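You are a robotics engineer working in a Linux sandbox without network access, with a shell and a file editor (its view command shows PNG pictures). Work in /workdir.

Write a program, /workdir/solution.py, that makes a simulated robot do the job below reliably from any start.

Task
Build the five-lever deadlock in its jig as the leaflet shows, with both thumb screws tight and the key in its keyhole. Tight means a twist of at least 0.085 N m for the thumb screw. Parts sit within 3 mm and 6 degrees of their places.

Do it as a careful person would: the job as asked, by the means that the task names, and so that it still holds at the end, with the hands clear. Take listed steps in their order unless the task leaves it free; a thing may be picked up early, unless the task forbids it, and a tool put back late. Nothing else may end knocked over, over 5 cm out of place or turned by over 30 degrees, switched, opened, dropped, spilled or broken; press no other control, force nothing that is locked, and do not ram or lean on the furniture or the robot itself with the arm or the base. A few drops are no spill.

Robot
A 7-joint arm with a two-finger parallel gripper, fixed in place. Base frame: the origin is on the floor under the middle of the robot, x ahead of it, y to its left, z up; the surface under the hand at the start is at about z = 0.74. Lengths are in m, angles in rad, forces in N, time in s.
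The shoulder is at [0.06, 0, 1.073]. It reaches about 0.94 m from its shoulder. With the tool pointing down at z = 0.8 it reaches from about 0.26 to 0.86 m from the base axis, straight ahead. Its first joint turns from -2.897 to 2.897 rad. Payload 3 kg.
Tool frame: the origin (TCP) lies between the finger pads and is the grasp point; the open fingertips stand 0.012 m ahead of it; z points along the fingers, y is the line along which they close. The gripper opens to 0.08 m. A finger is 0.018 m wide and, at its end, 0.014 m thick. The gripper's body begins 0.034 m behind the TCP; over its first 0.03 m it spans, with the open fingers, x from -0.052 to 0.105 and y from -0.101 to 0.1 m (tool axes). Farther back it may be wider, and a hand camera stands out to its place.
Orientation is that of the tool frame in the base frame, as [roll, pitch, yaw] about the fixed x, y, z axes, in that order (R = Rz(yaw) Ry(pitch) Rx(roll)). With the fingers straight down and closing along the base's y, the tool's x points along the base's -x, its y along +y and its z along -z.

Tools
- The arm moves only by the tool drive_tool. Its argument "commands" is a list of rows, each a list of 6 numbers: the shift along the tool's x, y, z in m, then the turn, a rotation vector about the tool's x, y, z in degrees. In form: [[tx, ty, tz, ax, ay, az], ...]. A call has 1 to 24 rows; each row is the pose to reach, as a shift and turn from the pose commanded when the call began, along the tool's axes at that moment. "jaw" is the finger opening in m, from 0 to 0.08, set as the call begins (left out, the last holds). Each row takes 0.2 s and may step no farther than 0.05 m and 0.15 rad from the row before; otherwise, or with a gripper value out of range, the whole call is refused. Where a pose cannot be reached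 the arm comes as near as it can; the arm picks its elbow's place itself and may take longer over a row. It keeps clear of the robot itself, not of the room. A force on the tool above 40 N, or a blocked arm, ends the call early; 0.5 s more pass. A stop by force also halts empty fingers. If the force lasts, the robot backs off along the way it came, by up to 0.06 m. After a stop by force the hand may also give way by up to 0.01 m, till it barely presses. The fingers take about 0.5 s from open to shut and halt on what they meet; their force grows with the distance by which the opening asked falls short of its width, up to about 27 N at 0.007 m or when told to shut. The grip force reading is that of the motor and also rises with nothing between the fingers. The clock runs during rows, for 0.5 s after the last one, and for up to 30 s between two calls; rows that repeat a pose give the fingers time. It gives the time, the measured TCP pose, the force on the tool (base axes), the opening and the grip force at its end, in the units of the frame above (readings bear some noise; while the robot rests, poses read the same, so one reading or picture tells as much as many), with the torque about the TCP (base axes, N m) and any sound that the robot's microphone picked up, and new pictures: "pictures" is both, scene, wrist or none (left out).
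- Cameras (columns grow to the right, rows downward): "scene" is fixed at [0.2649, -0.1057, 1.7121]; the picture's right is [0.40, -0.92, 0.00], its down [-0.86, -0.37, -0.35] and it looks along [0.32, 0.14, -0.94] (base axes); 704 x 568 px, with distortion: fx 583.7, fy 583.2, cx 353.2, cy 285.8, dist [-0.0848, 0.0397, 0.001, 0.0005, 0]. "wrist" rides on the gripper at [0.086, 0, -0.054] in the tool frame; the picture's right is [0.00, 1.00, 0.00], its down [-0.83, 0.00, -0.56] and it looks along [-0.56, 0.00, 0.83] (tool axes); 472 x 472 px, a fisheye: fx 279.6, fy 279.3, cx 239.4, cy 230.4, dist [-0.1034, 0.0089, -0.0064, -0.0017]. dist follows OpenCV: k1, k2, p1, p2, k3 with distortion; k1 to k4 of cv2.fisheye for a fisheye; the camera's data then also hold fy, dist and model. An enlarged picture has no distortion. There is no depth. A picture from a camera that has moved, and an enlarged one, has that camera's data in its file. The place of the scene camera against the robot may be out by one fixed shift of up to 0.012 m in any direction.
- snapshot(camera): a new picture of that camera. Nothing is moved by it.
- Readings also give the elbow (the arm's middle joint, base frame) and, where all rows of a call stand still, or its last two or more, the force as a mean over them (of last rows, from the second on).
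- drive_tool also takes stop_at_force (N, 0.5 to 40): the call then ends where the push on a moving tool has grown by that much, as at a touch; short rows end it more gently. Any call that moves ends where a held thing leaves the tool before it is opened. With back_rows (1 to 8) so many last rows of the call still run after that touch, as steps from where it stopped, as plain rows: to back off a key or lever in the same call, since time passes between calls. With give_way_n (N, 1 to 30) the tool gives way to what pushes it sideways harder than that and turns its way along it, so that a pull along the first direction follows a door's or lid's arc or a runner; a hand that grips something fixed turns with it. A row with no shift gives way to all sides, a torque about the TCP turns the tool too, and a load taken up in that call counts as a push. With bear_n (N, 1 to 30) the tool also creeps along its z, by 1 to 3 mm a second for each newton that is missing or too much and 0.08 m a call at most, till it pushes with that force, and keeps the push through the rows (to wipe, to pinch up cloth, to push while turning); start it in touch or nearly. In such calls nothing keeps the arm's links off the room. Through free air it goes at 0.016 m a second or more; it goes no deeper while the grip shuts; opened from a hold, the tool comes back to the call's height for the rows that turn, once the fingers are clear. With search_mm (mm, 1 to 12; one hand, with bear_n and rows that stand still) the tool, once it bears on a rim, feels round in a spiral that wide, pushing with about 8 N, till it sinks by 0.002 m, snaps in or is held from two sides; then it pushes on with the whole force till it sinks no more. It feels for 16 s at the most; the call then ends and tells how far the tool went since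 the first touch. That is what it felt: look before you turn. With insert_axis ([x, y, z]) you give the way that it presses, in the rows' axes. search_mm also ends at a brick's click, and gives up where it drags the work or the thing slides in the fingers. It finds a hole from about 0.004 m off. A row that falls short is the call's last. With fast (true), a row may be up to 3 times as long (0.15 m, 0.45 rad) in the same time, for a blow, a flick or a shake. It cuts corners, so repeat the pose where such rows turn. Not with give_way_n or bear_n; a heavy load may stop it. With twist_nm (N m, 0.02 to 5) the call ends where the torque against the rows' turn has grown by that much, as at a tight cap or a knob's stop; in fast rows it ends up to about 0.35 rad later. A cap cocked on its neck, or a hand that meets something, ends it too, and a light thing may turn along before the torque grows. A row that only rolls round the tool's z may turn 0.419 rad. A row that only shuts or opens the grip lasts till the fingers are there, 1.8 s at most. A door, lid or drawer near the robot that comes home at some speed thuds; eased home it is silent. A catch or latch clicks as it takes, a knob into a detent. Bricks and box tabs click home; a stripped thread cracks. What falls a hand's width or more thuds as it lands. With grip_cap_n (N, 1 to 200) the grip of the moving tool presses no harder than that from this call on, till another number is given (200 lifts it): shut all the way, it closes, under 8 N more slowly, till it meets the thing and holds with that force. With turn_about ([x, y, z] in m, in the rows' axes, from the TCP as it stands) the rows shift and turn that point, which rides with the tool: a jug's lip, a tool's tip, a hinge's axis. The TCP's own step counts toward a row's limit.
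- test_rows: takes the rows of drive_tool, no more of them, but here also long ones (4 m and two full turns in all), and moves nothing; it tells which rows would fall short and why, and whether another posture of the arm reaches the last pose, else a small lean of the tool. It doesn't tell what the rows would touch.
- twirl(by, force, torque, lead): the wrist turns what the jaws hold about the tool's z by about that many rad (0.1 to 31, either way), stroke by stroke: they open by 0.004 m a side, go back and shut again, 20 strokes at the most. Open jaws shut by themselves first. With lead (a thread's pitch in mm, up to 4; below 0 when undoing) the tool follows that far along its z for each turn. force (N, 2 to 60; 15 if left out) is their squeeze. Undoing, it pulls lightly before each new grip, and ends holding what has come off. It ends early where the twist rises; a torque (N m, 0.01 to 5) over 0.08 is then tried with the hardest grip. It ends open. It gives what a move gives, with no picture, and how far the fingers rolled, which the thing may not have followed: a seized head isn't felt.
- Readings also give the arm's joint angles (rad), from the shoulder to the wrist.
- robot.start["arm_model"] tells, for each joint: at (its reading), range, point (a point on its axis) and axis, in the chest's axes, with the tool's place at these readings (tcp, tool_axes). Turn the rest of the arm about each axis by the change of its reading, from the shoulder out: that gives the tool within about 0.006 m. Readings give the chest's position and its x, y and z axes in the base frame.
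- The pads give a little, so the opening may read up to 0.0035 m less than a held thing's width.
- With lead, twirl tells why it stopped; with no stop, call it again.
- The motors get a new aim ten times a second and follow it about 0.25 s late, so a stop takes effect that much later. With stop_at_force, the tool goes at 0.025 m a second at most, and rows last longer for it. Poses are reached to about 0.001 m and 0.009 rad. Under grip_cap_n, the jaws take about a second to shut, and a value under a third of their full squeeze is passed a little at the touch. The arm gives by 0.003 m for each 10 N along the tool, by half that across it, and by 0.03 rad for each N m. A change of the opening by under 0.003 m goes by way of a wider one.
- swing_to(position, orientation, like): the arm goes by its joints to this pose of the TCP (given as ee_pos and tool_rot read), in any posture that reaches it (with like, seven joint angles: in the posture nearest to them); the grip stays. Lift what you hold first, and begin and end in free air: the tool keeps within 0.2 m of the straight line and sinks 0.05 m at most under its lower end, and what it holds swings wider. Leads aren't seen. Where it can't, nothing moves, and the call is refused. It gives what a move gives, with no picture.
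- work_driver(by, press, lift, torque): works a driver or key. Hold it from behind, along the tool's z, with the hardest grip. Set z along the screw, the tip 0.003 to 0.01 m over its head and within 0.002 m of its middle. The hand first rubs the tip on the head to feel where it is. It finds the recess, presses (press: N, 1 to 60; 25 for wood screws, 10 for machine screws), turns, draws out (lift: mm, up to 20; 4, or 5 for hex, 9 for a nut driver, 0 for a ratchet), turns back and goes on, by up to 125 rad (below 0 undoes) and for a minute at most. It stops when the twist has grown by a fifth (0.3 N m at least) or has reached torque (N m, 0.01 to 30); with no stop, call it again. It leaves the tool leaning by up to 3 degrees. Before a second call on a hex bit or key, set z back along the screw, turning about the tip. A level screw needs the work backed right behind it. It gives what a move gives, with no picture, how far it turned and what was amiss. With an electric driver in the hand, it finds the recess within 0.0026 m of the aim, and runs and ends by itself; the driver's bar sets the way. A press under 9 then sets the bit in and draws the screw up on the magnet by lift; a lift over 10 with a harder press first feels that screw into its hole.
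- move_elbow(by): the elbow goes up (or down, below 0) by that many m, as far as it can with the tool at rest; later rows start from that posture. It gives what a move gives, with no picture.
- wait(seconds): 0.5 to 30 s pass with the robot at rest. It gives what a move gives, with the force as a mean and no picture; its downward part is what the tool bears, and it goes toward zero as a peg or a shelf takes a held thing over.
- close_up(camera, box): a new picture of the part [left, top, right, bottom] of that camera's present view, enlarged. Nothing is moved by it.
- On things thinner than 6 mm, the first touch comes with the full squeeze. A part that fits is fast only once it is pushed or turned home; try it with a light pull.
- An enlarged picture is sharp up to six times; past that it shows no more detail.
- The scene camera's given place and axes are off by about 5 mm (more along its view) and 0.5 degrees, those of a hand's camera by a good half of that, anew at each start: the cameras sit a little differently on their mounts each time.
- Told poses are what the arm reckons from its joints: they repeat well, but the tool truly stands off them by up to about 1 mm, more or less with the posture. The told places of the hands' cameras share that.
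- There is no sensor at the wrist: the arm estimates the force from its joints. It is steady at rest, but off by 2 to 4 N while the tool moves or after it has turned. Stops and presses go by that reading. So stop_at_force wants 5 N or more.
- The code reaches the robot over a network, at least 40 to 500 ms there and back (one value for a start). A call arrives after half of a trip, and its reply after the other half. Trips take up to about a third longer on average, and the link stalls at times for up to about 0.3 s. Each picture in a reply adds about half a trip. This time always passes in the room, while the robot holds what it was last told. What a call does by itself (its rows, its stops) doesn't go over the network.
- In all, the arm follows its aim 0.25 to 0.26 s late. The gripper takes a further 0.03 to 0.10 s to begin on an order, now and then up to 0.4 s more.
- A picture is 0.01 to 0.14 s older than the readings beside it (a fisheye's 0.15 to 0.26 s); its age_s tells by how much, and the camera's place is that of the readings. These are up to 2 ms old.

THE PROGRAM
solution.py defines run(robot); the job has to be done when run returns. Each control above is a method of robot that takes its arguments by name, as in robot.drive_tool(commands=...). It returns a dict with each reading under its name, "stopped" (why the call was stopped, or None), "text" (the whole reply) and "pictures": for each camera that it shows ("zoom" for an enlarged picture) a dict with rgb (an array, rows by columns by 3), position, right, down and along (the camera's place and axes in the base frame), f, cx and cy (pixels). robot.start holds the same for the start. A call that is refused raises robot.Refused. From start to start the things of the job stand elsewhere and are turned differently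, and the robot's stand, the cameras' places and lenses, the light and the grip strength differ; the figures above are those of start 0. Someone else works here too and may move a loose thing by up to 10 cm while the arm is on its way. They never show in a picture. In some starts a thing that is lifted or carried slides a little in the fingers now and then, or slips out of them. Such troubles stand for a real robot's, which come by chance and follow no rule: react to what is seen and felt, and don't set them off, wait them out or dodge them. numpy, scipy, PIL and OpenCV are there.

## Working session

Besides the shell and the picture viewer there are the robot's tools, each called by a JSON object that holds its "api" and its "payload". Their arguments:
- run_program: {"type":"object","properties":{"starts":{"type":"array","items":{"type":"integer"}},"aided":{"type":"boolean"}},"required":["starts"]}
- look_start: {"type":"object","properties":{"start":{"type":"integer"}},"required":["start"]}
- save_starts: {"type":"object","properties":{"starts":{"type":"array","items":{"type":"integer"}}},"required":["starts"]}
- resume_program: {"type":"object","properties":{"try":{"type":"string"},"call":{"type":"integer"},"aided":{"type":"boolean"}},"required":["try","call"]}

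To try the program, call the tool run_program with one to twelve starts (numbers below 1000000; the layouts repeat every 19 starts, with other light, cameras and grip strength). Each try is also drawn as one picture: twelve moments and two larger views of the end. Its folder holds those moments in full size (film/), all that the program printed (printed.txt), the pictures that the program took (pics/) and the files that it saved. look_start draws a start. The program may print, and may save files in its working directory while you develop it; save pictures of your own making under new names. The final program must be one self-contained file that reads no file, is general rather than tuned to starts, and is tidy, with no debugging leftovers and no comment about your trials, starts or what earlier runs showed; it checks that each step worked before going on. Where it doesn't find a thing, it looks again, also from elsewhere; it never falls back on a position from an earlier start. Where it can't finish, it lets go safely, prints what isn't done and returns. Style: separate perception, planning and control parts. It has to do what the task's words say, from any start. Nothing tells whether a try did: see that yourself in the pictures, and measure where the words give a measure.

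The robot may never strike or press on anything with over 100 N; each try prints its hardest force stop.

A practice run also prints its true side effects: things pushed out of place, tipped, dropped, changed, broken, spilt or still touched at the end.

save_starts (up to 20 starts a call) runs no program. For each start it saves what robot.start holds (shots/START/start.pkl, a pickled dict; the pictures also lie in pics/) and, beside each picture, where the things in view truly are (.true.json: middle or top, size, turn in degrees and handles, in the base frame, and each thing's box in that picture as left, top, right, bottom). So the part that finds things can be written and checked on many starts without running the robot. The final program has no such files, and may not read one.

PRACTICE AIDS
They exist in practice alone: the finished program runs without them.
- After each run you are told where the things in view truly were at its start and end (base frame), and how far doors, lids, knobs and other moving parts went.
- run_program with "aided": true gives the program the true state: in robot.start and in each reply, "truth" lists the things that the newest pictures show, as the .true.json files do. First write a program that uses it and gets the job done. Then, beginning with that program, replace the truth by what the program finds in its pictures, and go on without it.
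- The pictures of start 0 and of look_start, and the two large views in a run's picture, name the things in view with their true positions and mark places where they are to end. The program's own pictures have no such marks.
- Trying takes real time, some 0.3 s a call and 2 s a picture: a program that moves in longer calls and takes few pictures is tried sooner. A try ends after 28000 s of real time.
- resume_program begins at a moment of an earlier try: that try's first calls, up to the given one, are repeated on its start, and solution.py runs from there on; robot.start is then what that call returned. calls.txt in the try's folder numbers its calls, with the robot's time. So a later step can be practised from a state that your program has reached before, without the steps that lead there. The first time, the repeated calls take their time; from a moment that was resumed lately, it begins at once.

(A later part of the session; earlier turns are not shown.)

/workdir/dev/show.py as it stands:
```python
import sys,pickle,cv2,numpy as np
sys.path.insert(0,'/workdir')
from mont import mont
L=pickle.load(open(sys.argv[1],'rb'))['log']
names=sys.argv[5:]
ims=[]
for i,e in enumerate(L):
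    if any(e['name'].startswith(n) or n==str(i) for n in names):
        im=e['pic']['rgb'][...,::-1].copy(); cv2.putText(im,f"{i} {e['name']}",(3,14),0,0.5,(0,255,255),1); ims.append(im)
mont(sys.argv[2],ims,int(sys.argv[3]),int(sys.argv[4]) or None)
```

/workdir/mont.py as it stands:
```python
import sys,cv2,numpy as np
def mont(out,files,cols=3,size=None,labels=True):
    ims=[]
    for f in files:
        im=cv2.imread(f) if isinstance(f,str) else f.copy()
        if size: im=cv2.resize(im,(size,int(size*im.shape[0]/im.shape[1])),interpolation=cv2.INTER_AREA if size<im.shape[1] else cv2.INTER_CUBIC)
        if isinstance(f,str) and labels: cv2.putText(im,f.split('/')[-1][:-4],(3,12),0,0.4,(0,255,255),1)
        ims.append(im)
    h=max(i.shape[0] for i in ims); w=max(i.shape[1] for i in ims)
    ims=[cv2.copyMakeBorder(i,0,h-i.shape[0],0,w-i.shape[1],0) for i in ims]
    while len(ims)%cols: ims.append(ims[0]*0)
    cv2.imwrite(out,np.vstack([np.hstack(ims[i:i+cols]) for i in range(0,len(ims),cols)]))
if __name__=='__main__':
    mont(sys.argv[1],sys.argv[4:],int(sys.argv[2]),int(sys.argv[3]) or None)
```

```bash
cd /workdir; cat dev/fit1.py; echo ------; cat dev/fit2.py; echo ------; cat dev/fit3.py; echo ------; cat dev/fit4.py; echo -----; cat solution.py
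```

```text
from core1 import *
L=pickle.load(open('/workdir/runs/003_start0/log.pkl','rb'))['log'];dX=np.load('dX0.npy');dX[:3,3]*=1e3
V=lambda n:[View(e['pic'],dX) for e in L if e['name']==n]
def case(a,b,r,w,h,fl,g0,g1,bx,by,bd,bh,bore,px,py,pd,pt,pz,ph,dx,dy,kx,ky,kd):
    out=rectangle(-a,a,-b,b,r)
    wall=[(a,g1),*out,(a,g0),(a-w,g0),*rectangle(w-a,a-w,w-b,b-w)[::-1],(a-w,g1)]
    return Shape(Prism(out,0,fl,'d',[circle(kx,ky,kd)]),Prism(wall,fl,h,'d'),rod(-bx,by,bd,fl,bh,'d',bore=bore),rod(bx,-by,bd,fl,bh,'d',bore=bore),
      *[q for x,y in((px,py),(dx,dy)) for q in (rod(x,y,pd,fl,pz,'s'),rod(x,y,pd,pz,ph,'s',top=pt))])
p=dict(a=50,b=30,r=3,w=2.5,h=21,fl=3,g0=-4.6,g1=16.6,bx=41,by=21.5,bd=10,bh=21,bore=6,px=-26,py=6,pd=5,pt=3,pz=23,ph=26,dx=41,dy=22,kx=0,ky=-17,kd=7)
i1=pfit(case,p,list(p),[[shift(440,89,739.5)@turn(EZ,95),V('case')]])
def keep(a,b,r,w,h,fl,g0,g1):
    out=rectangle(-a,a,-b,b,r)
    wall=[(a,g1),*out,(a,g0),(a-w,g0),*rectangle(w-a,a-w,w-b,b-w)[::-1],(a-w,g1)]
    return Shape(Prism(out,0,fl,'d'),Prism(np.array(wall)*[-1,1],fl,h,'d'))
p=dict(a=11,b=30,r=3,w=2.5,h=21,fl=3,g0=-4.6,g1=16.6)
i2=pfit(keep,p,list(p),[[shift(531,212,747.5)@turn(EZ,61),V('keep')]])
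def bolt(a,b,r,t,h,hx,n0,n1,n2,n3,ny,s0,s1,sw,px,pd,pt,pz,ph):
    out=[(hx,b),*rectangle(-a,a,-b,b,r)[3:9],(n0,-b),(n1,ny),(n2,ny),(n3,-b),(hx,-b)]
    return Shape(Prism(out,0,t,'b',[rectangle(s0,s1,-sw,sw)]),block(hx,a,-b,b,0,h),rod(px,0,pd,t,pz,'s'),rod(px,0,pd,pz,ph,'s',top=pt))
p=dict(a=50,b=10,r=2,t=4,h=17,hx=14,n0=-23,n1=-21,n2=-13,n3=-11.5,ny=-6,s0=-46,s1=-35,sw=3.1,px=-5.5,pd=4,pt=2,pz=15,ph=18)
i3=pfit(bolt,p,list(p),[[shift(731,43.6,739.5)@turn(EZ,1.8),V('bolt')]])
def cover(a,b,r,t,bx,by,d1,d2,px,py,pd,dx,dy,dd,kx,ky,kd,kw,kl):
    s=np.arcsin(kw*2/kd);tt=np.linspace(s,2*np.pi-s,20)
    kh=[*np.c_[kx+kd/2*np.sin(tt),ky-kd/2*np.cos(tt)],(kx-kw,kl),(kx+kw,kl)]
    return Shape(Prism(rectangle(-a,a,-b,b,r),2-t,2,'s',[circle(-bx,by,d1),circle(bx,-by,d2),circle(px,py,pd),circle(dx,dy,dd),kh]))
p=dict(a=50,b=30,r=3,t=2,bx=41,by=21.5,d1=6,d2=5.6,px=-26,py=6,pd=6.4,dx=41,dy=22,dd=6.4,kx=0,ky=-17,kd=7,kw=2,kl=-26.6)
i4=pfit(cover,p,list(p),[[shift(697.7,258,757.5)@turn(EZ,-84.6),V('cover')]])
mont('../pics/a.png',[i1[3],i2[0],i3[3],i3[2]],2)
------
from core1 import *
L=pickle.load(open('/workdir/runs/003_start0/log.pkl','rb'))['log'];dX=np.load('dX0.npy');dX[:3,3]*=1e3
V=lambda n:[View(e['pic'],dX) for e in L if e['name']==n]
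def cover(r,bx,by,bx2,by2,d1,d2,px,py,pd,dx,dy,dd,kx,ky,kd,kw,kl,a=50,b=30,t=2):
    s=np.arcsin(kw*2/kd);tt=np.linspace(s,2*np.pi-s,20)
    kh=[*np.c_[kx+kd/2*np.sin(tt),ky-kd/2*np.cos(tt)],(kx-kw,kl),(kx+kw,kl)]
    return Shape(Prism(rectangle(-a,a,-b,b,r),2-t,2,'s',[circle(-bx,by,d1),circle(bx2,-by2,d2),circle(px,py,pd),circle(dx,dy,dd),kh]))
p=dict(r=2.6,bx=41,by=22,bx2=41,by2=21,d1=6,d2=5.6,px=-26,py=6,pd=6.4,dx=41,dy=22.5,dd=6.4,kx=0,ky=-17.5,kd=7,kw=2,kl=-27)
pfit(cover,p,list(p),[[shift(697.7,258,757.5)@turn(EZ,-84.6),V('cover')]])
def jig(x0,x1,y0,y1,lx0,lx1,ly0,ly1,lz,gx0,gx1,gy,w,h,c,ch,dx0,dx1,dy0,dy1,dh,t):
    def prof(u,s): return [(u,0),(u+s*w,0),(u+s*w,h),(u+s*c,h),(u,h-ch)]
    return Shape(block(x0,x1,y0,y1,-t,0),block(lx0,lx1,ly0,ly1,lz-.1,lz),
      Prism(prof(gy,1),gx0,gx1,'r',pose=ALONG_X),Prism(prof(-gy,-1),gx0,gx1,'r',pose=ALONG_X),
      Prism(prof(gx0,-1),-gy-w,gy+w,'r',pose=ALONG_Y),Prism(prof(gx1,1),-gy-w,gy+w,'r',pose=ALONG_Y),
      block(dx0,dx1,-gy,dy0,0,dh),block(dx0,dx1,dy1,gy,0,dh))
o=16.0
p=dict(x0=-83.2+o,x1=81.3+o,y0=-51,y1=52.7,lx0=-31.8+o,lx1=30.3+o,ly0=39.5,ly1=48.6,lz=0.2,gx0=-50.6,gx1=63.5+o,gy=30.6,w=3,h=4,c=1,ch=1,dx0=36.4+o,dx1=39.2+o,dy0=-6.5,dy1=19,dh=4,t=10)
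vs=V('jig');g=[[shift(604.2,68+o,749.6)@turn(EZ,-90),vs]]
ims=pfit(jig,p,[k for k in p if k not in('gx0',)],g,radii=(2,1.5,1,.7,.5,.4,.4),cal=True)
dX=inverse(vs[0].told)@vs[0].pose;print(step_between(np.eye(4),dX)*[1,1,1,1e3,1e3,1e3]);np.save('dX1.npy',dX)
mont('../pics/a.png',[ims[1],ims[7]],2)
------
from core1 import *
L3=pickle.load(open('/workdir/runs/003_start0/log.pkl','rb'))['log'];D5=pickle.load(open('/workdir/runs/005_start0/log.pkl','rb'));L5=D5['log'];dX=np.load('dX1.npy')
dX0=np.load('dX0.npy');dX0[:3,3]*=1e3
dX=nudged(dX,step_between(dX,dX0)/2)
V=lambda n,L=L3:[View(e['pic'],dX) for e in L if e['name']==n]
def jig(x0,x1,y0,y1,lx0,lx1,ly0,ly1,lz,gx0,gx1,gy,w,h,c,ch,dx0,dx1,dy0,dy1,t,sx0,sx1,sy0,sy1,sd):
    def prof(u,s): return [(u,0),(u+s*w,0),(u+s*w,h),(u+s*c,h),(u,h-ch)]
    dv=[(dx0,0),(dx1,0),(dx1,h-ch),(dx1-c,h),(dx0+c,h),(dx0,h-ch)]
    return Shape(block(x0,x1,y0,y1,-t,0),block(lx0,lx1,ly0,ly1,lz-.1,lz),
      Prism(prof(gy,1),gx0,gx1,'r',pose=ALONG_X),Prism(prof(-gy,-1),gx0,gx1,'r',pose=ALONG_X),
      Prism(prof(gx0,-1),-gy-w,gy+w,'r',pose=ALONG_Y),Prism(prof(gx1,1),-gy-w,gy+w,'r',pose=ALONG_Y),
      Prism(dv,-dy0,gy,'r',pose=ALONG_Y),Prism(dv,-gy,-dy1,'r',pose=ALONG_Y),*[rod(x,y,sd,0,.3,'s') for x in(sx0,sx1) for y in(sy0,sy1)])
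p=dict(x0=-67.3,x1=98.2,y0=-51,y1=52.7,lx0=-15.8,lx1=46.4,ly0=39.4,ly1=48.5,lz=0.2,gx0=-50.6,gx1=80.6,gy=30.6,w=3.5,h=5,c=1.7,ch=2,dx0=51,dx1=57,dy0=-6,dy1=19,t=10,sx0=-61,sx1=91.5,sy0=-44.5,sy1=46,sd=7)
vs=V('jig')+V('railA',L5)+V('railB',L5);g=[[shift(604.3,83.8,749.4)@turn(EZ,-90),vs]]
ims=pfit(jig,p,[k for k in p if k not in('gx0',)],g,radii=(.8,.7,.6,.5,.4,.3,.3))
J=g[0][0]
def screw(d,sl,hd,h): return Shape(rod(0,0,d,0,sl,'b'),rod(0,0,hd,sl,h,'b'),spacing=.5)
p=dict(d=5,sl=9,hd=14,h=21)
i2=pfit(screw,p,list(p),[[shift(536,125,739.5),V('screw',L5)]],radii=(1,.8,.6,.4,.3))
def key(d,cz0,cz1,cd,bz,bd,bi,bt,w,y1,z0,z1):
    return Shape(rod(0,0,d,0,bz-bd/2+1,'s'),rod(0,0,cd,cz0,cz1,'s'),Prism(circle(0,bz,bd,32),-bt/2,bt/2,'s',[circle(0,bz,bi)],pose=ALONG_X),block(-w/2,w/2,y1,0,z0,z1),spacing=.7)
p=dict(d=6,cz0=24,cz1=26,cd=9,bz=60,bd=26,bi=13,bt=4,w=2.8,y1=-8.5,z0=5,z1=17)
i3=pfit(key,p,[k for k in p if k!='w'],[[shift(399.6,-99.6,739.5)@turn(EZ,-90),V('lkey',L5)[1::2]],[shift(736,-157,747.5)@turn(EZ,-90),V('key')]],radii=(1.5,1,.8,.6,.4,.3),flat=False)
mont('../pics/a.png',[ims[-4],i2[1],i3[1],i3[4],i3[5],ims[1]],3,630)
def plate(a,b,t): return Shape(block(-a,a,-b,b,0,t),spacing=2)
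print('rel to jig',J[:3,3])
def rel(g): print('  rel',apply(inverse(J),g[0][0][:3,3]))
for n,c,p in(('ltray',(640,247),dict(a=73,b=108,t=8)),('rtray',(642,-111),dict(a=74,b=108,t=8)),('rest',(564,-156),dict(a=20,b=5.5,t=10)),('crest',(708,266),dict(a=36,b=13,t=10))):
    g=[[shift(*c,739.5 if 'tray' in n else 747.5)@turn(EZ,-90),V(n,L5)[-1:] if n=='crest' else V(n,L5)]]
    pfit(plate,p,['a','b'],g,radii=(8,8,6,4,3,2,1,.7));rel(g)
def hold(d,h,b): return Shape(rod(0,0,d,0,h,'d',bore=b),spacing=.5)
for c in((733,-55),(733,-100)):
    g=[[shift(*c,747.5),V('holders')]];pfit(hold,dict(d=13,h=10,b=6),['d','h','b'],g,radii=(6,4,3,2,1,.7,.4));rel(g)
def kh(a,b,h,c): return Shape(Prism([(a,b-c),(a-c,b),(c-a,b),(-a,b-c),(-a,c-b),(c-a,-b),(a-c,-b),(a,c-b)],0,h,'d'))
g=[[shift(733,-157,747.5)@turn(EZ,-90),V('key')]];pfit(kh,dict(a=8.5,b=12,h=20,c=2),['a','b','h','c'],g,radii=(3,3,2,1,.7,.4));rel(g)
------
from core1 import *
L3=pickle.load(open('/workdir/runs/003_start0/log.pkl','rb'))['log'];D5=pickle.load(open('/workdir/runs/005_start0/log.pkl','rb'));L5=D5['log'];dX=np.load('dX1.npy')
dX0=np.load('dX0.npy');dX0[:3,3]*=1e3
dX=nudged(dX,step_between(dX,dX0)/2)
V=lambda n,L=L3:[View(e['pic'],dX) for e in L if e['name']==n]
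def jig(a,b,la,ly0,ly1,lz,g,w,h,c,ch,dy0,dy1,t,sx,sy,sd):
    gx0,gx1,gy,dx0,dx1=-50-g,80+g,30+g,50+g,58-g
    def prof(u,s): return [(u,0),(u+s*w,0),(u+s*w,h),(u+s*c,h),(u,h-ch)]
    dv=[(dx0,0),(dx1,0),(dx1,h-ch),(dx1-c,h),(dx0+c,h),(dx0,h-ch)]
    return Shape(block(15-a,15+a,-b,b,-t,0),block(15-la,15+la,ly0,ly1,lz-.1,lz),
      Prism(prof(gy,1),gx0,gx1,'r',pose=ALONG_X),Prism(prof(-gy,-1),gx0,gx1,'r',pose=ALONG_X),
      Prism(prof(gx0,-1),-gy-w,gy+w,'r',pose=ALONG_Y),Prism(prof(gx1,1),-gy-w,gy+w,'r',pose=ALONG_Y),
      Prism(dv,-dy0,gy,'r',pose=ALONG_Y),Prism(dv,-gy,-dy1,'r',pose=ALONG_Y),*[rod(x,y,sd,0,.3,'s') for x in(15-sx,15+sx) for y in(-sy,sy)])
p=dict(a=82.7,b=51.8,la=31,ly0=38.5,ly1=47.5,lz=0.4,g=1,w=4,h=5,c=2,ch=2,dy0=-7,dy1=19,t=10,sx=76,sy=45,sd=7)
vs=V('railA',L5)+V('railB',L5);g=[[shift(605.2,83.8,749.5)@turn(EZ,-90),vs]]
pfit(jig,p,[],g,radii=(2,1.5,1,.7),sig=.5)
ims=pfit(jig,p,[k for k in p if k not in('t','la')],g,radii=(.8,.7,.6,.5,.4,.3,.3),sig=.5)
J=g[0][0]
def screw(d,sl,hd,h,c): return Shape(rod(0,0,d,c,sl,'b'),rod(0,0,hd,sl,h,'b'),spacing=.5)
p=dict(d=5,sl=10.5,hd=13.7,h=21,c=.7)
i2=pfit(screw,p,['d','sl','hd','c'],[[shift(535.4,125.9,739.6),V('screw',L5)]],radii=(1,.8,.6,.4,.3))
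def lever(b0,b1,b2,b3,b4,by1,by2,g0,g1,pd=6.4,e=50,w=12,sx=6,p0=25,p1=30.6,p2=35.2,p3=40.8,q0=-2.8,q1=5.2,l0=5.3,l1=20.2,lw=10.2,s0=22,s1=49,sy0=12.4,sy1=16.1,sy2=15,s2=29.5,t=2):
    out=[(e,w),(s2,w),(s1+.15,sy2),(s1,sy1),(s0,sy0),(s0,w),(sx,w),*circle(0,0,16,12)[4:9],(sx,-w),(b0,-w),(b1,by1),(b2,by2),(b3,by1),(b4,-w),(e,-w)]
    gate=[(p0,q0),(p1,q0),(p1,g0),(p2,g0),(p2,q0),(p3,q0),(p3,q1),(p2,q1),(p2,g1),(p1,g1),(p1,q1),(p0,q1)]
    return Shape(Prism(out,0,t,'b',[circle(0,0,pd),gate]),Prism(rectangle(l0,l1,-lw,lw,2.2),t,t+.1,'l'),spacing=.6)
com=dict(pd=6.4,p0=25,p1=30.6,p2=35.2,p3=40.8,q0=-2.8,q1=5.2,l0=5.3,l1=20.2,lw=10.2,s1=49,sy0=12.4,sy1=16.1,sy2=15,s2=29.5,t=2)
for n,c,yaw,p in(('red',(626,-147),-89,(18,20.7,26,31.3,34,-10.2,-9.2,-1,3.2)),('white',(565,-63),-86,(21.2,23.5,26,28.5,30.8,-11.55,-11.1,-2.5,1.6)),('blue',(690,-149),-90,(15,20,26,32,37,-8.6,-7.5,.3,4.5)),('black',(566,-149),-90,(19.5,21,26,31,32.5,-11.1,-10.2,-1.8,2.4)),('green',(628,-61),-82,(16.5,20.3,26,31.7,35.5,-9.5,-8.4,-.4,3.8))):
    p={**dict(zip('b0 b1 b2 b3 b4 by1 by2 g0 g1'.split(),p)),**com};print(n)
    g=[[shift(*c,757.8)@turn(EZ,yaw)@shift(-21.7,-2.8,0),V(n)]]
    pfit(lever,p,[],g,radii=(2,1.5,1,.7))
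    i3=pfit(lever,p,[k for k in p if k!='b2' and (n in('red','black') or k not in com)],g,radii=(.5,.5,.4,.3));print('  rel',apply(inverse(J),g[0][0][:3,3]))
def back(v,u,z):
    r=np.c_[(np.array(u,float)-v.c)/v.f,np.ones(len(u))]@v.pose[:3,:3].T;return apply(inverse(J),v.pose[:3,3]+r*((z-v.pose[2,3])/r[:,2])[:,None])
W=lambda i:View(L5[i]['pic'],dX)
print('ltray',back(W(36),[(57,139),(412,142),(372,349),(97,348)],747.7),'\nrtray',back(W(37),[(54,124),(415,124),(91,338)],747.7),'\ncrest',back(W(35),[(201,128),(297,138),(196,393),(119,386)],757.7))
print('padtray',back(W(36),[(87,72),(347,72)],747.7),'igntray',back(W(42),[(213,55)],747.7),'ignleaf',back(W(42),[(186,175),(197,329)],740),back(W(37),[(238,394),(440,395)],740),'leaf',back(W(44),[(61,263),(419,263)],740),'padleaf',back(W(43),[(430,274),(397,396)],740))
# fingers
for i in (0,1):
    v=W(i);v.pose=inverse(frame(L5[i]['T'][:3,:3],L5[i]['T'][:3,3]*1e3))@v.pose
    u=[[(157,74),(340,74),(146,222),(352,222),(83,222),(412,222),(105,73),(393,75),(170,338),(327,338),(248,131),(248,282)],[(191,150),(295,150),(187,300),(299,300),(79,219),(407,220)]][i]
    r=np.c_[(np.array(u,float)-v.c)/v.f,np.ones(len(u))]@v.pose[:3,:3].T
    print(v.pose[:3,3],[tuple(a.round(1).tolist()) for a in (v.pose[:3,3]+r*((8.8-v.pose[0,3])/r[:,0])[:,None])[:,1:]])
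mont('../pics/a.png',[ims[6],ims[3],i3[1]],3,630)
-----
import numpy as np, cv2, pickle, time
from scipy.spatial.transform import Rotation as Rot
DOWN=np.diag([-1.,1,-1])
def pose(R,p):
    T=np.eye(4);T[:3,:3]=R;T[:3,3]=p;return T
def rz(a): return Rot.from_euler('z',a).as_matrix()
def ry(a): return Rot.from_euler('y',a).as_matrix()
def rx(a): return Rot.from_euler('x',a).as_matrix()
def tool_of(r): return pose(Rot.from_euler('xyz',r['tool_rot']).as_matrix(),r['ee_pos'])
def cam_of(p): return pose(np.column_stack([p['right'],p['down'],p['along']]),p['position'])
class Arm:
    def __init__(s,robot):
        s.r=robot; s.last=robot.start; s.T=tool_of(s.last); s.cmd=s.T.copy(); s.log=[]
        p=robot.start['pictures'] if 'wrist' in robot.start.get('pictures',{}) and 'scene' in robot.start['pictures'] else robot.drive_tool(commands=[[0]*6],pictures='both')['pictures']
        s.w=p['wrist']; s.sc=p['scene']
        s.X=np.linalg.inv(s.T)@cam_of(s.w)
    def upd(s,r):
        s.last=r; s.T=tool_of(r); return r
    def go(s,T,step=0.045,ang=0.14,hold=1,verbose=True,**kw):
        D=np.linalg.inv(s.cmd)@T
        rv=Rot.from_matrix(D[:3,:3]).as_rotvec(); t=D[:3,3]
        n=int(max(1,np.ceil(np.linalg.norm(t)/step),np.ceil(np.linalg.norm(rv)/ang)))
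        if n+hold>24:
            s.go(s.cmd@pose(Rot.from_rotvec(rv/2).as_matrix(),t/2),step,ang,0,False); return s.go(T,step,ang,hold,verbose,**kw)
        rows=[[*(t*i/n),*np.degrees(rv*i/n)] for i in list(range(1,n+1))+[n]*hold]
        r=s.upd(s.r.drive_tool(commands=[[float(v) for v in x] for x in rows],**kw))
        s.cmd=T.copy() if not r['stopped'] else s.T.copy()
        if verbose: print('go t=%.1f'%r['time'],'p',r['ee_pos'],'err mm',np.round((s.T[:3,3]-T[:3,3])*1e3,2),'mrad',np.round(Rot.from_matrix(s.T[:3,:3]@T[:3,:3].T).as_rotvec()*1e3,1),'F',r['contact_force'],'gap',r['finger_gap'],r['grip_force'],'q',r['joint angles'],r['stopped'])
        return r
    def proj(s,P,cam='wrist'):
        C=s.T@s.X if cam=='wrist' else cam_of(s.sc); p=s.w if cam=='wrist' else s.sc
        Q=(np.atleast_2d(P)-C[:3,3])@C[:3,:3]
        K=np.array([[p['f'],0,p['cx']],[0,p['fy'],p['cy']],[0,0,1]])
        if cam=='wrist': return cv2.fisheye.projectPoints(Q[None],np.zeros(3),np.zeros(3),K,np.array(p['dist']))[0].reshape(-1,2)
        return cv2.projectPoints(Q,np.zeros(3),np.zeros(3),K,np.array(p['dist']))[0].reshape(-1,2)
    def zoom(s,P,rad,name,cam='wrist'):
        C=s.T@s.X if cam=='wrist' else cam_of(s.sc)
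        P=np.array(P,float)
        uv=s.proj(np.array([P+a*rad*C[:3,k] for k in (0,1) for a in (-1,1)]),cam)
        return s.box([*uv.min(0),*uv.max(0)],name,cam)
    def box(s,b,name,cam='wrist'):
        b=[int(round(float(np.clip(v,0,471 if cam=='wrist' else (703,567)[i%2])))) for i,v in enumerate(b)]
        try: r=s.r.close_up(camera=cam,box=b)
        except s.r.Refused as e:
            print('refused',name,b,e); return
        s.log.append(dict(name=name,cam=cam,box=b,pic=r['pictures']['zoom'],T=s.T.copy(),gap=s.last['finger_gap'],truth=r.get('truth'),q=s.last['joint angles']))
    def look(s,P,psi,dist,rad,name,pitch=0,off=34):
        R=rz(np.radians(psi))@DOWN@ry(np.radians(pitch))
        d=R@np.array([-np.sin(np.radians(off)),0,np.cos(np.radians(off))])
        s.go(pose(R,np.array(P)-d*dist-R@s.X[:3,3]))
        s.zoom(P,rad,name)
    def save(s,f='log.pkl'):
        pickle.dump(dict(log=s.log,X=s.X,w=s.w,sc=s.sc),open(f,'wb'))
def run(robot):
    a=Arm(robot)
    def P(psi,p): return pose(rz(np.radians(psi))@DOWN,np.array(p)/1e3)
    def fing(n,r=0.02,z=0.002): a.zoom((a.T@[0,0,z,1])[:3],r,n)
    a.go(P(0,[520,0,900]))
    for g in (0.0,0.014,0.04):
        a.go(a.cmd,jaw=g,hold=4); fing('fingers%d'%(g*1000),0.02+g/2)
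    a.go(a.cmd,jaw=0.08,hold=4)
    C1,C2=[0.634,0.132,0.752],[0.628,0.018,0.752]
    for psi,off in ((0,10),(0,45),(90,42),(-90,42),(-90,5)):
        a.look(C1,psi,0.16,0.014,'railA',0,off); a.zoom([0.536,0.125,0.75],0.016,'screw')
        a.look(C2,psi,0.16,0.022,'railB',0,off); a.zoom([0.57,0.003,0.761],0.016,'screwB')
    # screw
    a.go(P(0,[536,125,830]),jaw=0.03); a.go(P(0,[536,125,766]),step=0.02); fing('g_screw0')
    a.go(a.cmd,jaw=0.0,hold=4); fing('g_screw1'); a.go(P(0,[536,125,830])); fing('g_screw2',z=0.012)
    a.go(P(0,[536,125,769]),step=0.02);a.go(P(0,[536,125,766]),step=0.001); a.go(a.cmd,jaw=0.04,hold=3); fing('g_screw3',z=0.012);a.go(P(0,[536,125,860]))
    # lever
    a.go(P(-90,[563.5,-140,860]),jaw=0.04); a.go(P(-90,[563.5,-140,769.5]),step=0.02); fing('g_lever0',0.035,0.012)
    a.go(a.cmd,jaw=0.0,hold=4); fing('g_lever1',0.035,0.012); a.go(P(-90,[563.5,-140,830])); fing('g_lever2',0.035,0.012)
    a.zoom([0.564,-0.152,0.755],0.035,'rest'); a.go(P(-90,[520,-110,840]));a.zoom([0.564,-0.152,0.755],0.035,'rest');a.go(P(-90,[600,-180,850]));a.zoom([0.564,-0.152,0.755],0.035,'rest')
    a.go(P(-90,[480,-100,850]));fing('g_lever3',0.035,0.012);a.go(P(-90,[480,-100,754]),step=0.02);a.go(a.cmd,jaw=0.04,hold=3);a.go(P(-90,[480,-100,860]))
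    # cover
    a.go(P(-84.65,[697.6,258,860]),jaw=0.075);a.go(P(-84.65,[697.6,258,768]),step=0.02);a.go(a.cmd,jaw=0.0,hold=4);a.go(P(-84.65,[697.6,258,880]));fing('g_cover',0.06,0.012)
    a.zoom([0.708,0.266,0.755],0.06,'crest');a.go(P(-84.65,[620,200,900]));a.zoom([0.708,0.266,0.755],0.06,'crest')
    a.go(P(-84.65,[420,260,900]));a.go(P(-84.65,[420,260,754]),step=0.02);a.go(a.cmd,jaw=0.08,hold=3);a.go(P(-84.65,[420,260,900]))
    for psi,off in ((-90,20),(0,5),(90,25)):
        a.look([0.64,0.26,0.748],psi,0.36,0.15,'ltray',0,off); a.look([0.64,-0.11,0.748],psi,0.36,0.15,'rtray',0,off)
    for p in ([550,-200,1100],[600,200,1100],[600,0,1150]):
        a.go(P(0,p)); a.box([120,100,350,330],'wide')
    # key
    a.go(P(0,[736,-157,880]),jaw=0.03);a.go(P(0,[736,-157,816]),step=0.02);a.go(a.cmd,jaw=0.0,hold=4);a.go(P(0,[736,-157,880]),step=0.01)
    a.go(P(0,[450,-50,880]));fing('g_key',0.04,0.03);fing('g_key',0.016,0.055)
    a.go(P(0,[400,-100,815]));a.go(a.cmd,jaw=0.08,hold=6);a.go(P(0,[400,-100,900]))
    for psi,off in ((0,5),(-90,25),(90,25)):
        a.look([0.4,-0.1,0.745],psi,0.25,0.08,'lkey',0,off)
        k=[t for t in a.log[-1]['truth'] if t['name']=='lever key'][0]; print(k)
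        a.zoom(k['centre'],0.04,'lkey')
    a.save()
```

View /workdir/start0/pics/000_scene.png

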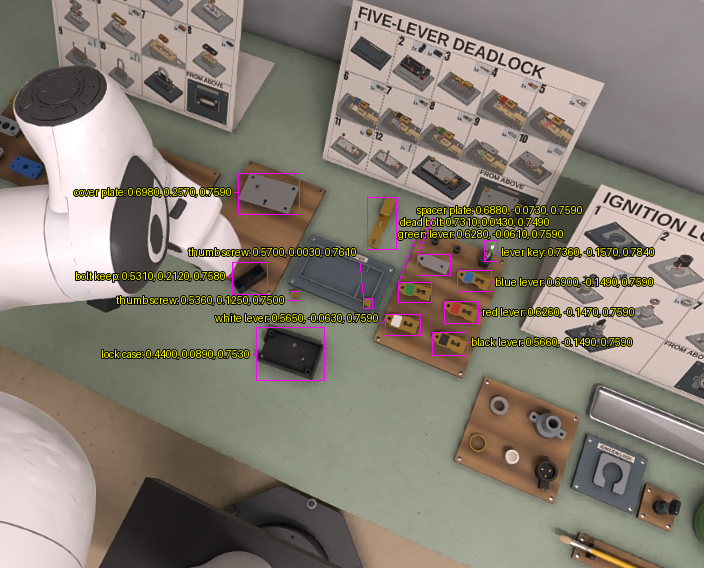

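```bash
cd /workdir; python dev/show.py runs/003_start0/log.pkl pics/a.png 8 236 jig case keep cover bolt red white blue black green spacer key holders tray fingers; python -c "
import pickle
for f in ('003','005'):
    L=pickle.load(open(f'runs/{f}_start0/log.pkl','rb'))['log']
    print([(i,e['name']) for i,e in enumerate(L)])
"
```

```text
[(0, 'fingerL'), (1, 'fingerR'), (2, 'fingers40'), (3, 'fingers14'), (4, 'fingers0'), (5, 'jig'), (6, 'jig'), (7, 'jig'), (8, 'jig'), (9, 'jig'), (10, 'jig'), (11, 'jig'), (12, 'jig'), (13, 'jig'), (14, 'jig'), (15, 'jig'), (16, 'case'), (17, 'case'), (18, 'case'), (19, 'case'), (20, 'keep'), (21, 'keep'), (22, 'keep'), (23, 'keep'), (24, 'cover'), (25, 'cover'), (26, 'cover'), (27, 'cover'), (28, 'bolt'), (29, 'bolt'), (30, 'bolt'), (31, 'bolt'), (32, 'red'), (33, 'white'), (34, 'blue'), (35, 'black'), (36, 'green'), (37, 'spacer'), (38, 'tray'), (39, 'red'), (40, 'white'), (41, 'blue'), (42, 'black'), (43, 'green'), (44, 'spacer'), (45, 'key'), (46, 'holders'), (47, 'tray'), (48, 'red'), (49, 'white'), (50, 'blue'), (51, 'black'), (52, 'green'), (53, 'spacer'), (54, 'key'), (55, 'holders'), (56, 'tray'), (57, 'red'), (58, 'white'), (59, 'blue'), (60, 'black'), (61, 'green'), (62, 'spacer'), (63, 'key'), (64, 'holders'), (65, 'tray'), (66, 'red'), (67, 'white'), (68, 'blue'), (69, 'black'), (70, 'green'), (71, 'spacer'), (72, 'key'), (73, 'holders')]
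[(0, 'fingers0'), (1, 'fingers14'), (2, 'fingers40'), (3, 'railA'), (4, 'railB'), (5, 'screwB'), (6, 'railA'), (7, 'screw'), (8, 'railB'), (9, 'screwB'), (10, 'railA'), (11, 'screw'), (12, 'railB'), (13, 'screwB'), (14, 'railA'), (15, 'screw'), (16, 'railB'), (17, 'screwB'), (18, 'railA'), (19, 'screw'), (20, 'railB'), (21, 'screwB'), (22, 'g_screw0'), (23, 'g_screw1'), (24, 'g_screw2'), (25, 'g_screw3'), (26, 'g_lever0'), (27, 'g_lever1'), (28, 'g_lever2'), (29, 'rest'), (30, 'rest'), (31, 'rest'), (32, 'g_lever3'), (33, 'g_cover'), (34, 'crest'), (35, 'crest'), (36, 'ltray'), (37, 'rtray'), (38, 'ltray'), (39, 'rtray'), (40, 'ltray'), (41, 'rtray'), (42, 'wide'), (43, 'wide'), (44, 'wide'), (45, 'g_key'), (46, 'g_key'), (47, 'lkey'), (48, 'lkey'), (49, 'lkey'), (50, 'lkey'), (51, 'lkey'), (52, 'lkey')]
```

View /workdir/pics/a.png

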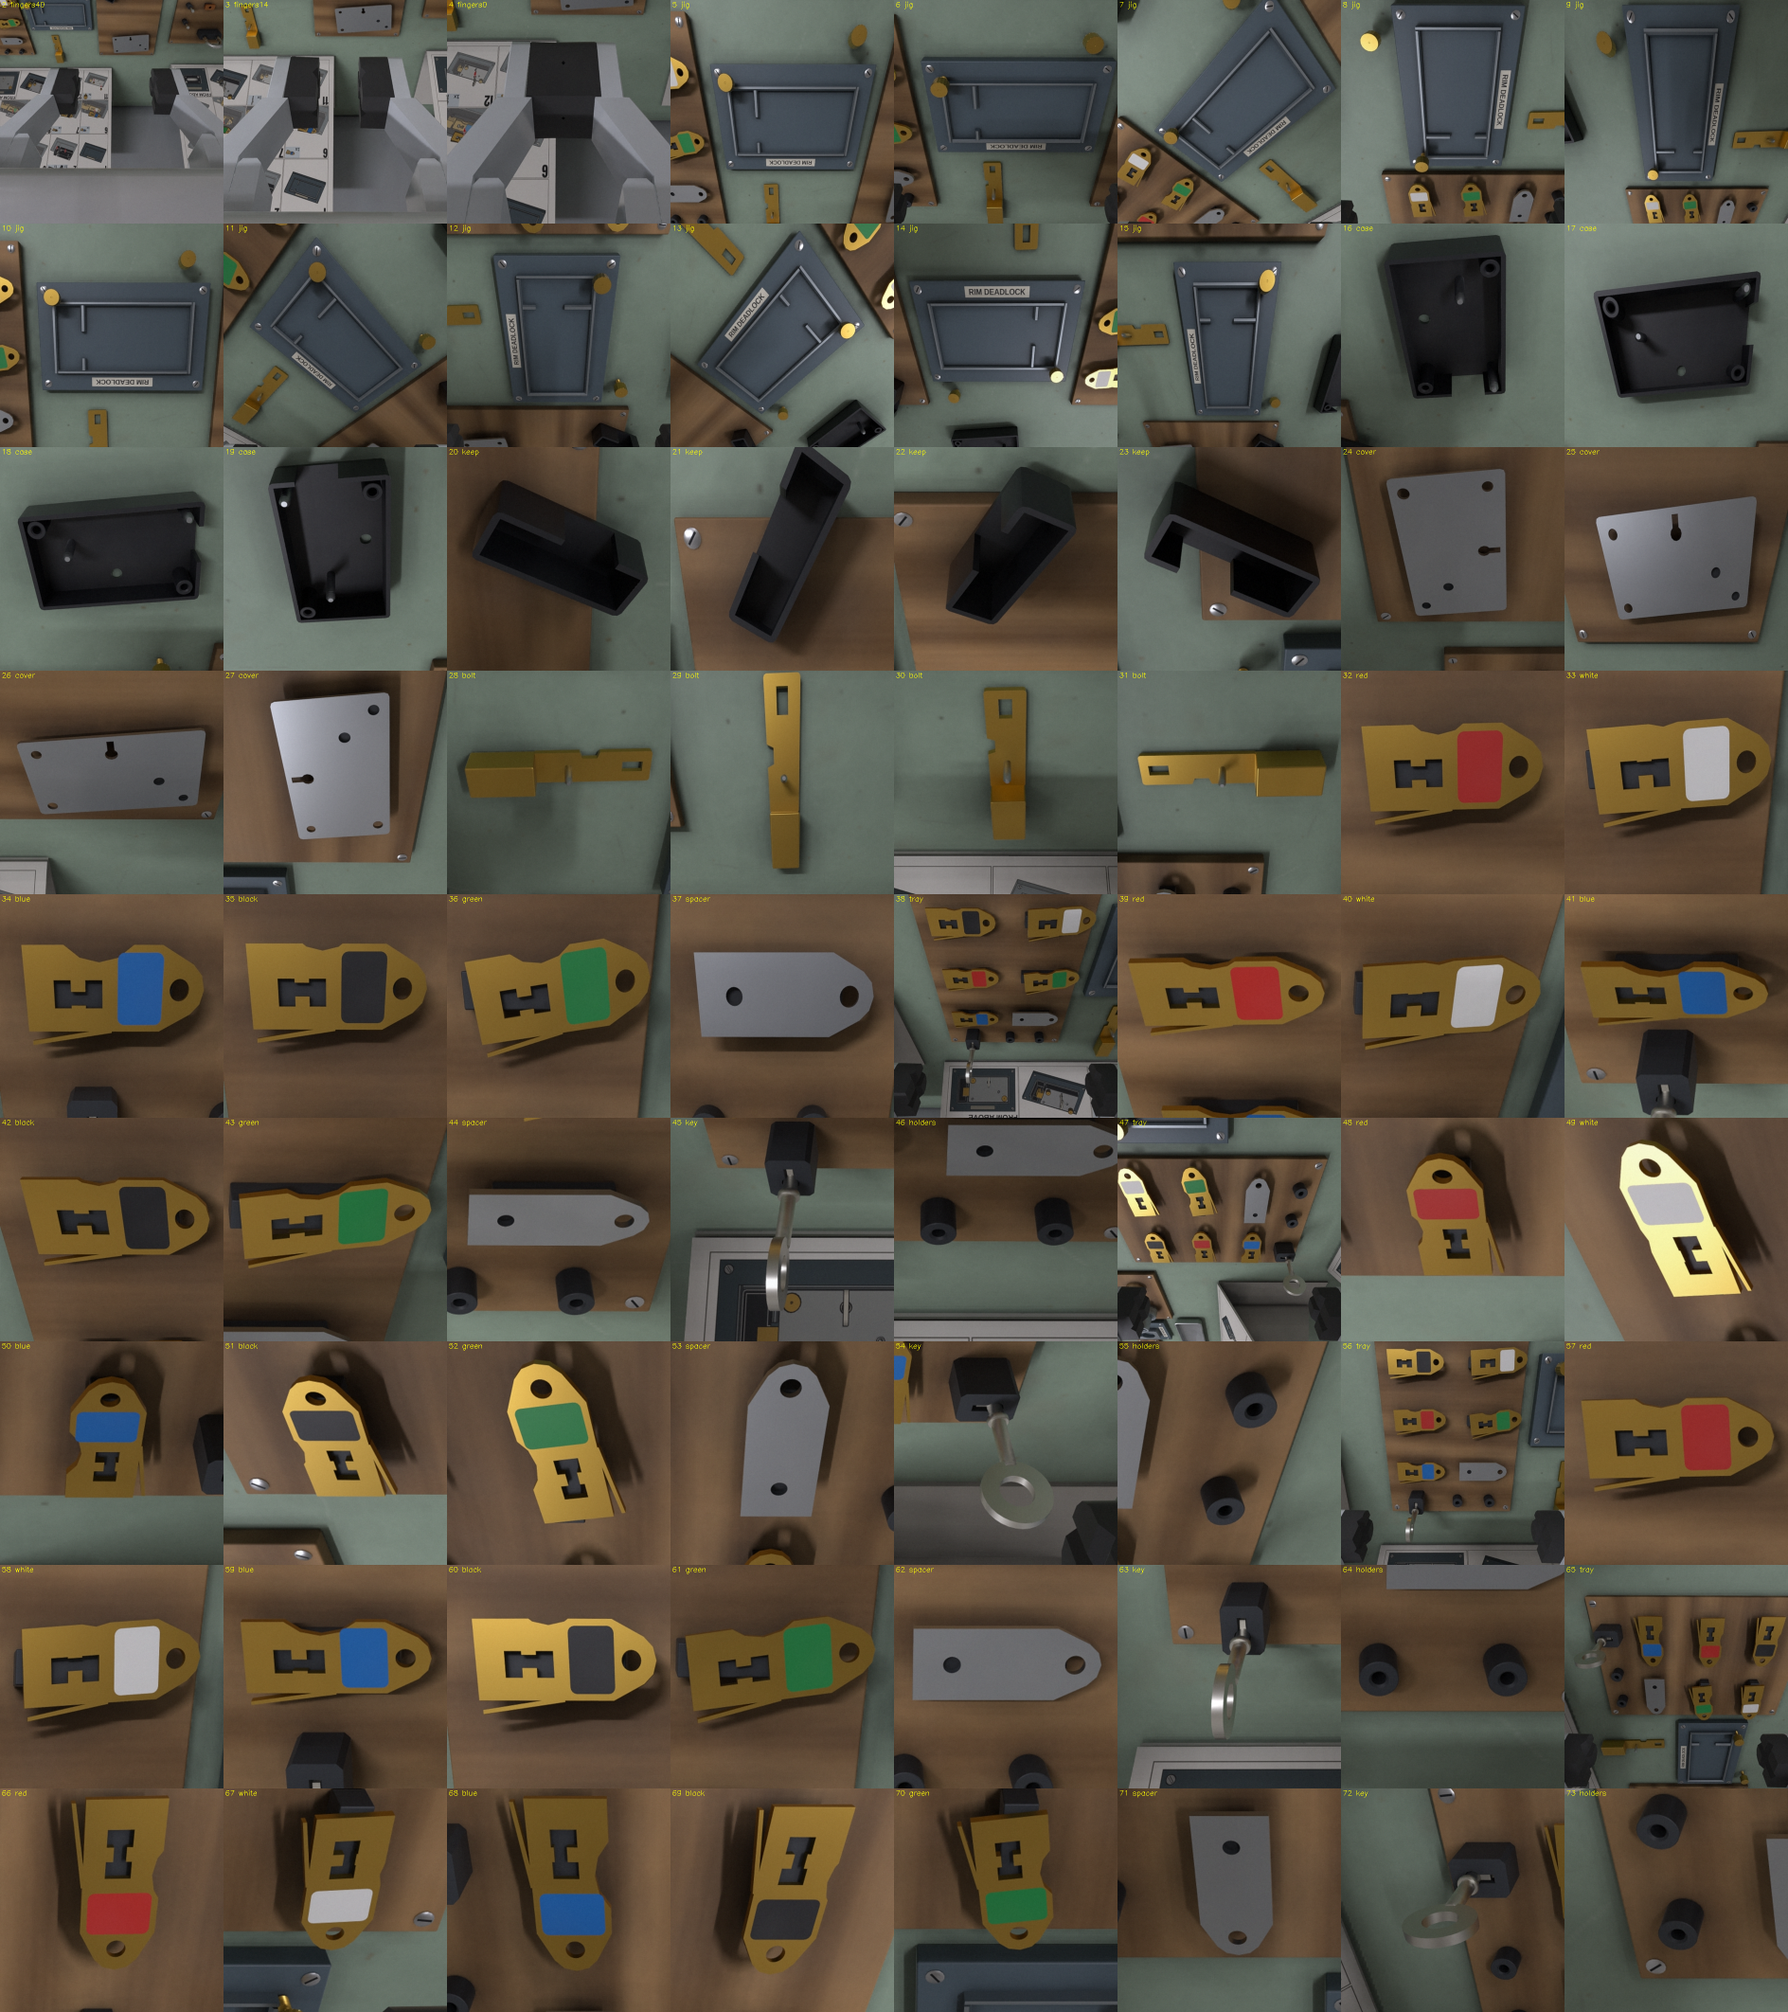

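```bash
cd /workdir; python mont.py pics/b.png 5 400 $(for i in $(seq 0 18); do echo shots/$i/pics/000_scene.png; done); python - <<'E'
import pickle,numpy as np
for i in range(19):
    s=pickle.load(open(f'shots/{i}/start.pkl','rb'));print(i,s['ee_pos'],s['tool_rot'],s['chest position'],s['pictures']['scene']['position'],list(s['pictures']))
print(s['arm_model']);print([k for k in s])
E
```

```text
0 [0.4364, 0.2118, 1.0864] [3.142, 0.0, -3.141] [0.0, 0.0001, 1.0729] [ 0.2649 -0.1057  1.7121] ['scene', 'wrist']
1 [0.4382, 0.1947, 1.0481] [-3.138, 0.0, -3.14] [0.0, -0.0001, 1.0729] [0.3315 0.2257 1.7455] ['scene', 'wrist']
2 [0.3184, 0.4608, 1.0749] [-3.142, 0.0, -3.142] [-0.0, 0.0001, 1.073] [0.1051 0.6622 1.6721] ['scene', 'wrist']
3 [0.3717, -0.3714, 0.9795] [-3.141, 0.0, 3.141] [0.0001, 0.0001, 1.073] [0.2733 0.565  1.3218] ['scene', 'wrist']
4 [0.0625, 0.527, 1.0744] [-3.142, 0.0, 3.141] [0.0001, 0.0, 1.0731] [0.1943 0.2113 1.685 ] ['scene', 'wrist']
5 [0.3644, 0.3078, 1.0426] [3.142, 0.0, 3.141] [-0.0002, 0.0, 1.0732] [0.2935 0.0351 1.6635] ['scene', 'wrist']
6 [0.4602, -0.1534, 1.0375] [3.141, 0.0, -3.14] [0.0001, -0.0001, 1.0732] [0.322  0.1028 1.6837] ['scene', 'wrist']
7 [0.4058, 0.3553, 1.0474] [3.141, 0.0, 3.141] [0.0001, -0.0001, 1.073] [ 0.2435 -0.1006  1.7118] ['scene', 'wrist']
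8 [0.3747, 0.2928, 1.0349] [-3.142, 0.002, 3.141] [0.0001, 0.0, 1.0731] [0.0147 0.6575 1.674 ] ['scene', 'wrist']
9 [0.3008, 0.3398, 0.9951] [3.14, 0.0, 3.14] [-0.0001, -0.0001, 1.0729] [-0.2176  0.7051  1.34  ] ['scene', 'wrist']
10 [0.4115, 0.0019, 1.0159] [3.141, 0.0, 3.142] [-0.0001, -0.0, 1.0729] [0.4279 0.1293 1.7302] ['scene', 'wrist']
11 [0.3457, 0.4403, 1.0623] [-3.142, 0.0, 3.141] [-0.0001, -0.0, 1.0728] [0.5076 0.2493 1.6787] ['scene', 'wrist']
12 [0.0341, -0.4283, 1.0657] [-3.141, 0.0, 3.141] [0.0002, -0.0001, 1.0729] [ 0.2679 -0.2896  1.7377] ['scene', 'wrist']
13 [0.4609, -0.1289, 1.0607] [-3.141, 0.0, 3.14] [-0.0, 0.0001, 1.0731] [0.386  0.3337 1.6636] ['scene', 'wrist']
14 [0.4293, 0.1781, 1.0395] [3.142, -0.002, -3.14] [-0.0, -0.0001, 1.0731] [0.3881 0.2896 1.7262] ['scene', 'wrist']
15 [0.5277, 0.0514, 1.0363] [3.142, 0.0, -3.14] [-0.0002, -0.0001, 1.0731] [0.3892 0.2348 1.7444] ['scene', 'wrist']
16 [0.4065, 0.3851, 1.0244] [-3.141, 0.0, 3.142] [-0.0001, 0.0001, 1.073] [-0.1365  0.6411  1.4874] ['scene', 'wrist']
17 [0.2541, 0.4224, 1.0606] [3.141, 0.0, 3.141] [0.0001, 0.0001, 1.0731] [0.2908 0.1517 1.6679] ['scene', 'wrist']
18 [0.4551, 0.0667, 1.0806] [3.141, 0.0, -3.142] [0.0002, 0.0001, 1.0731] [ 0.3109 -0.2561  1.6826] ['scene', 'wrist']
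{'at': [0.15446, -0.45763, 0.01187, 2.51153, 0.00611, 1.08856, 0.16249], 'range': [[-2.86234, 2.86234], [-1.72788, 1.72788], [-2.86234, 2.86234], [0.10472, 3.03687], [-2.86234, 2.86234], [-0.57596, 3.12414], [-3.64774, 2.07694]], 'point': [[0.06, 0.0, 0.0], [0.06, 0.0, 0.0], [-0.078, -0.0215, 0.2835], [-0.005, -0.0091, 0.3199], [0.3683, 0.0525, 0.2146], [0.3683, 0.0525, 0.2146], [0.4551, 0.0667, 0.1076]], 'axis': [[0.0, 0.0, 1.0], [-0.1538, 0.9881, 0.0], [-0.4366, -0.0679, 0.8971], [-0.1643, 0.9864, -0.0053], [0.874, 0.1431, -0.4644], [-0.1615, 0.9869, 0.0002], [-0.0007, 0.0001, -1.0]], 'slides': [False, False, False, False, False, False, False], 'tcp': [0.455, 0.0667, 0.0076], 'tool_axes': [[-1.0, 0.0003, 0.0007], [0.0003, 1.0, 0.0001], [-0.0007, 0.0001, -1.0]]}
['stopped', 'text', 'time', 'ee_pos', 'tool_rot', 'contact_force', 'wrist_torque', 'finger_gap', 'grip_force', 'joint angles', 'elbow', 'chest position', 'chest axes', 'pictures', 'arm_model']
```

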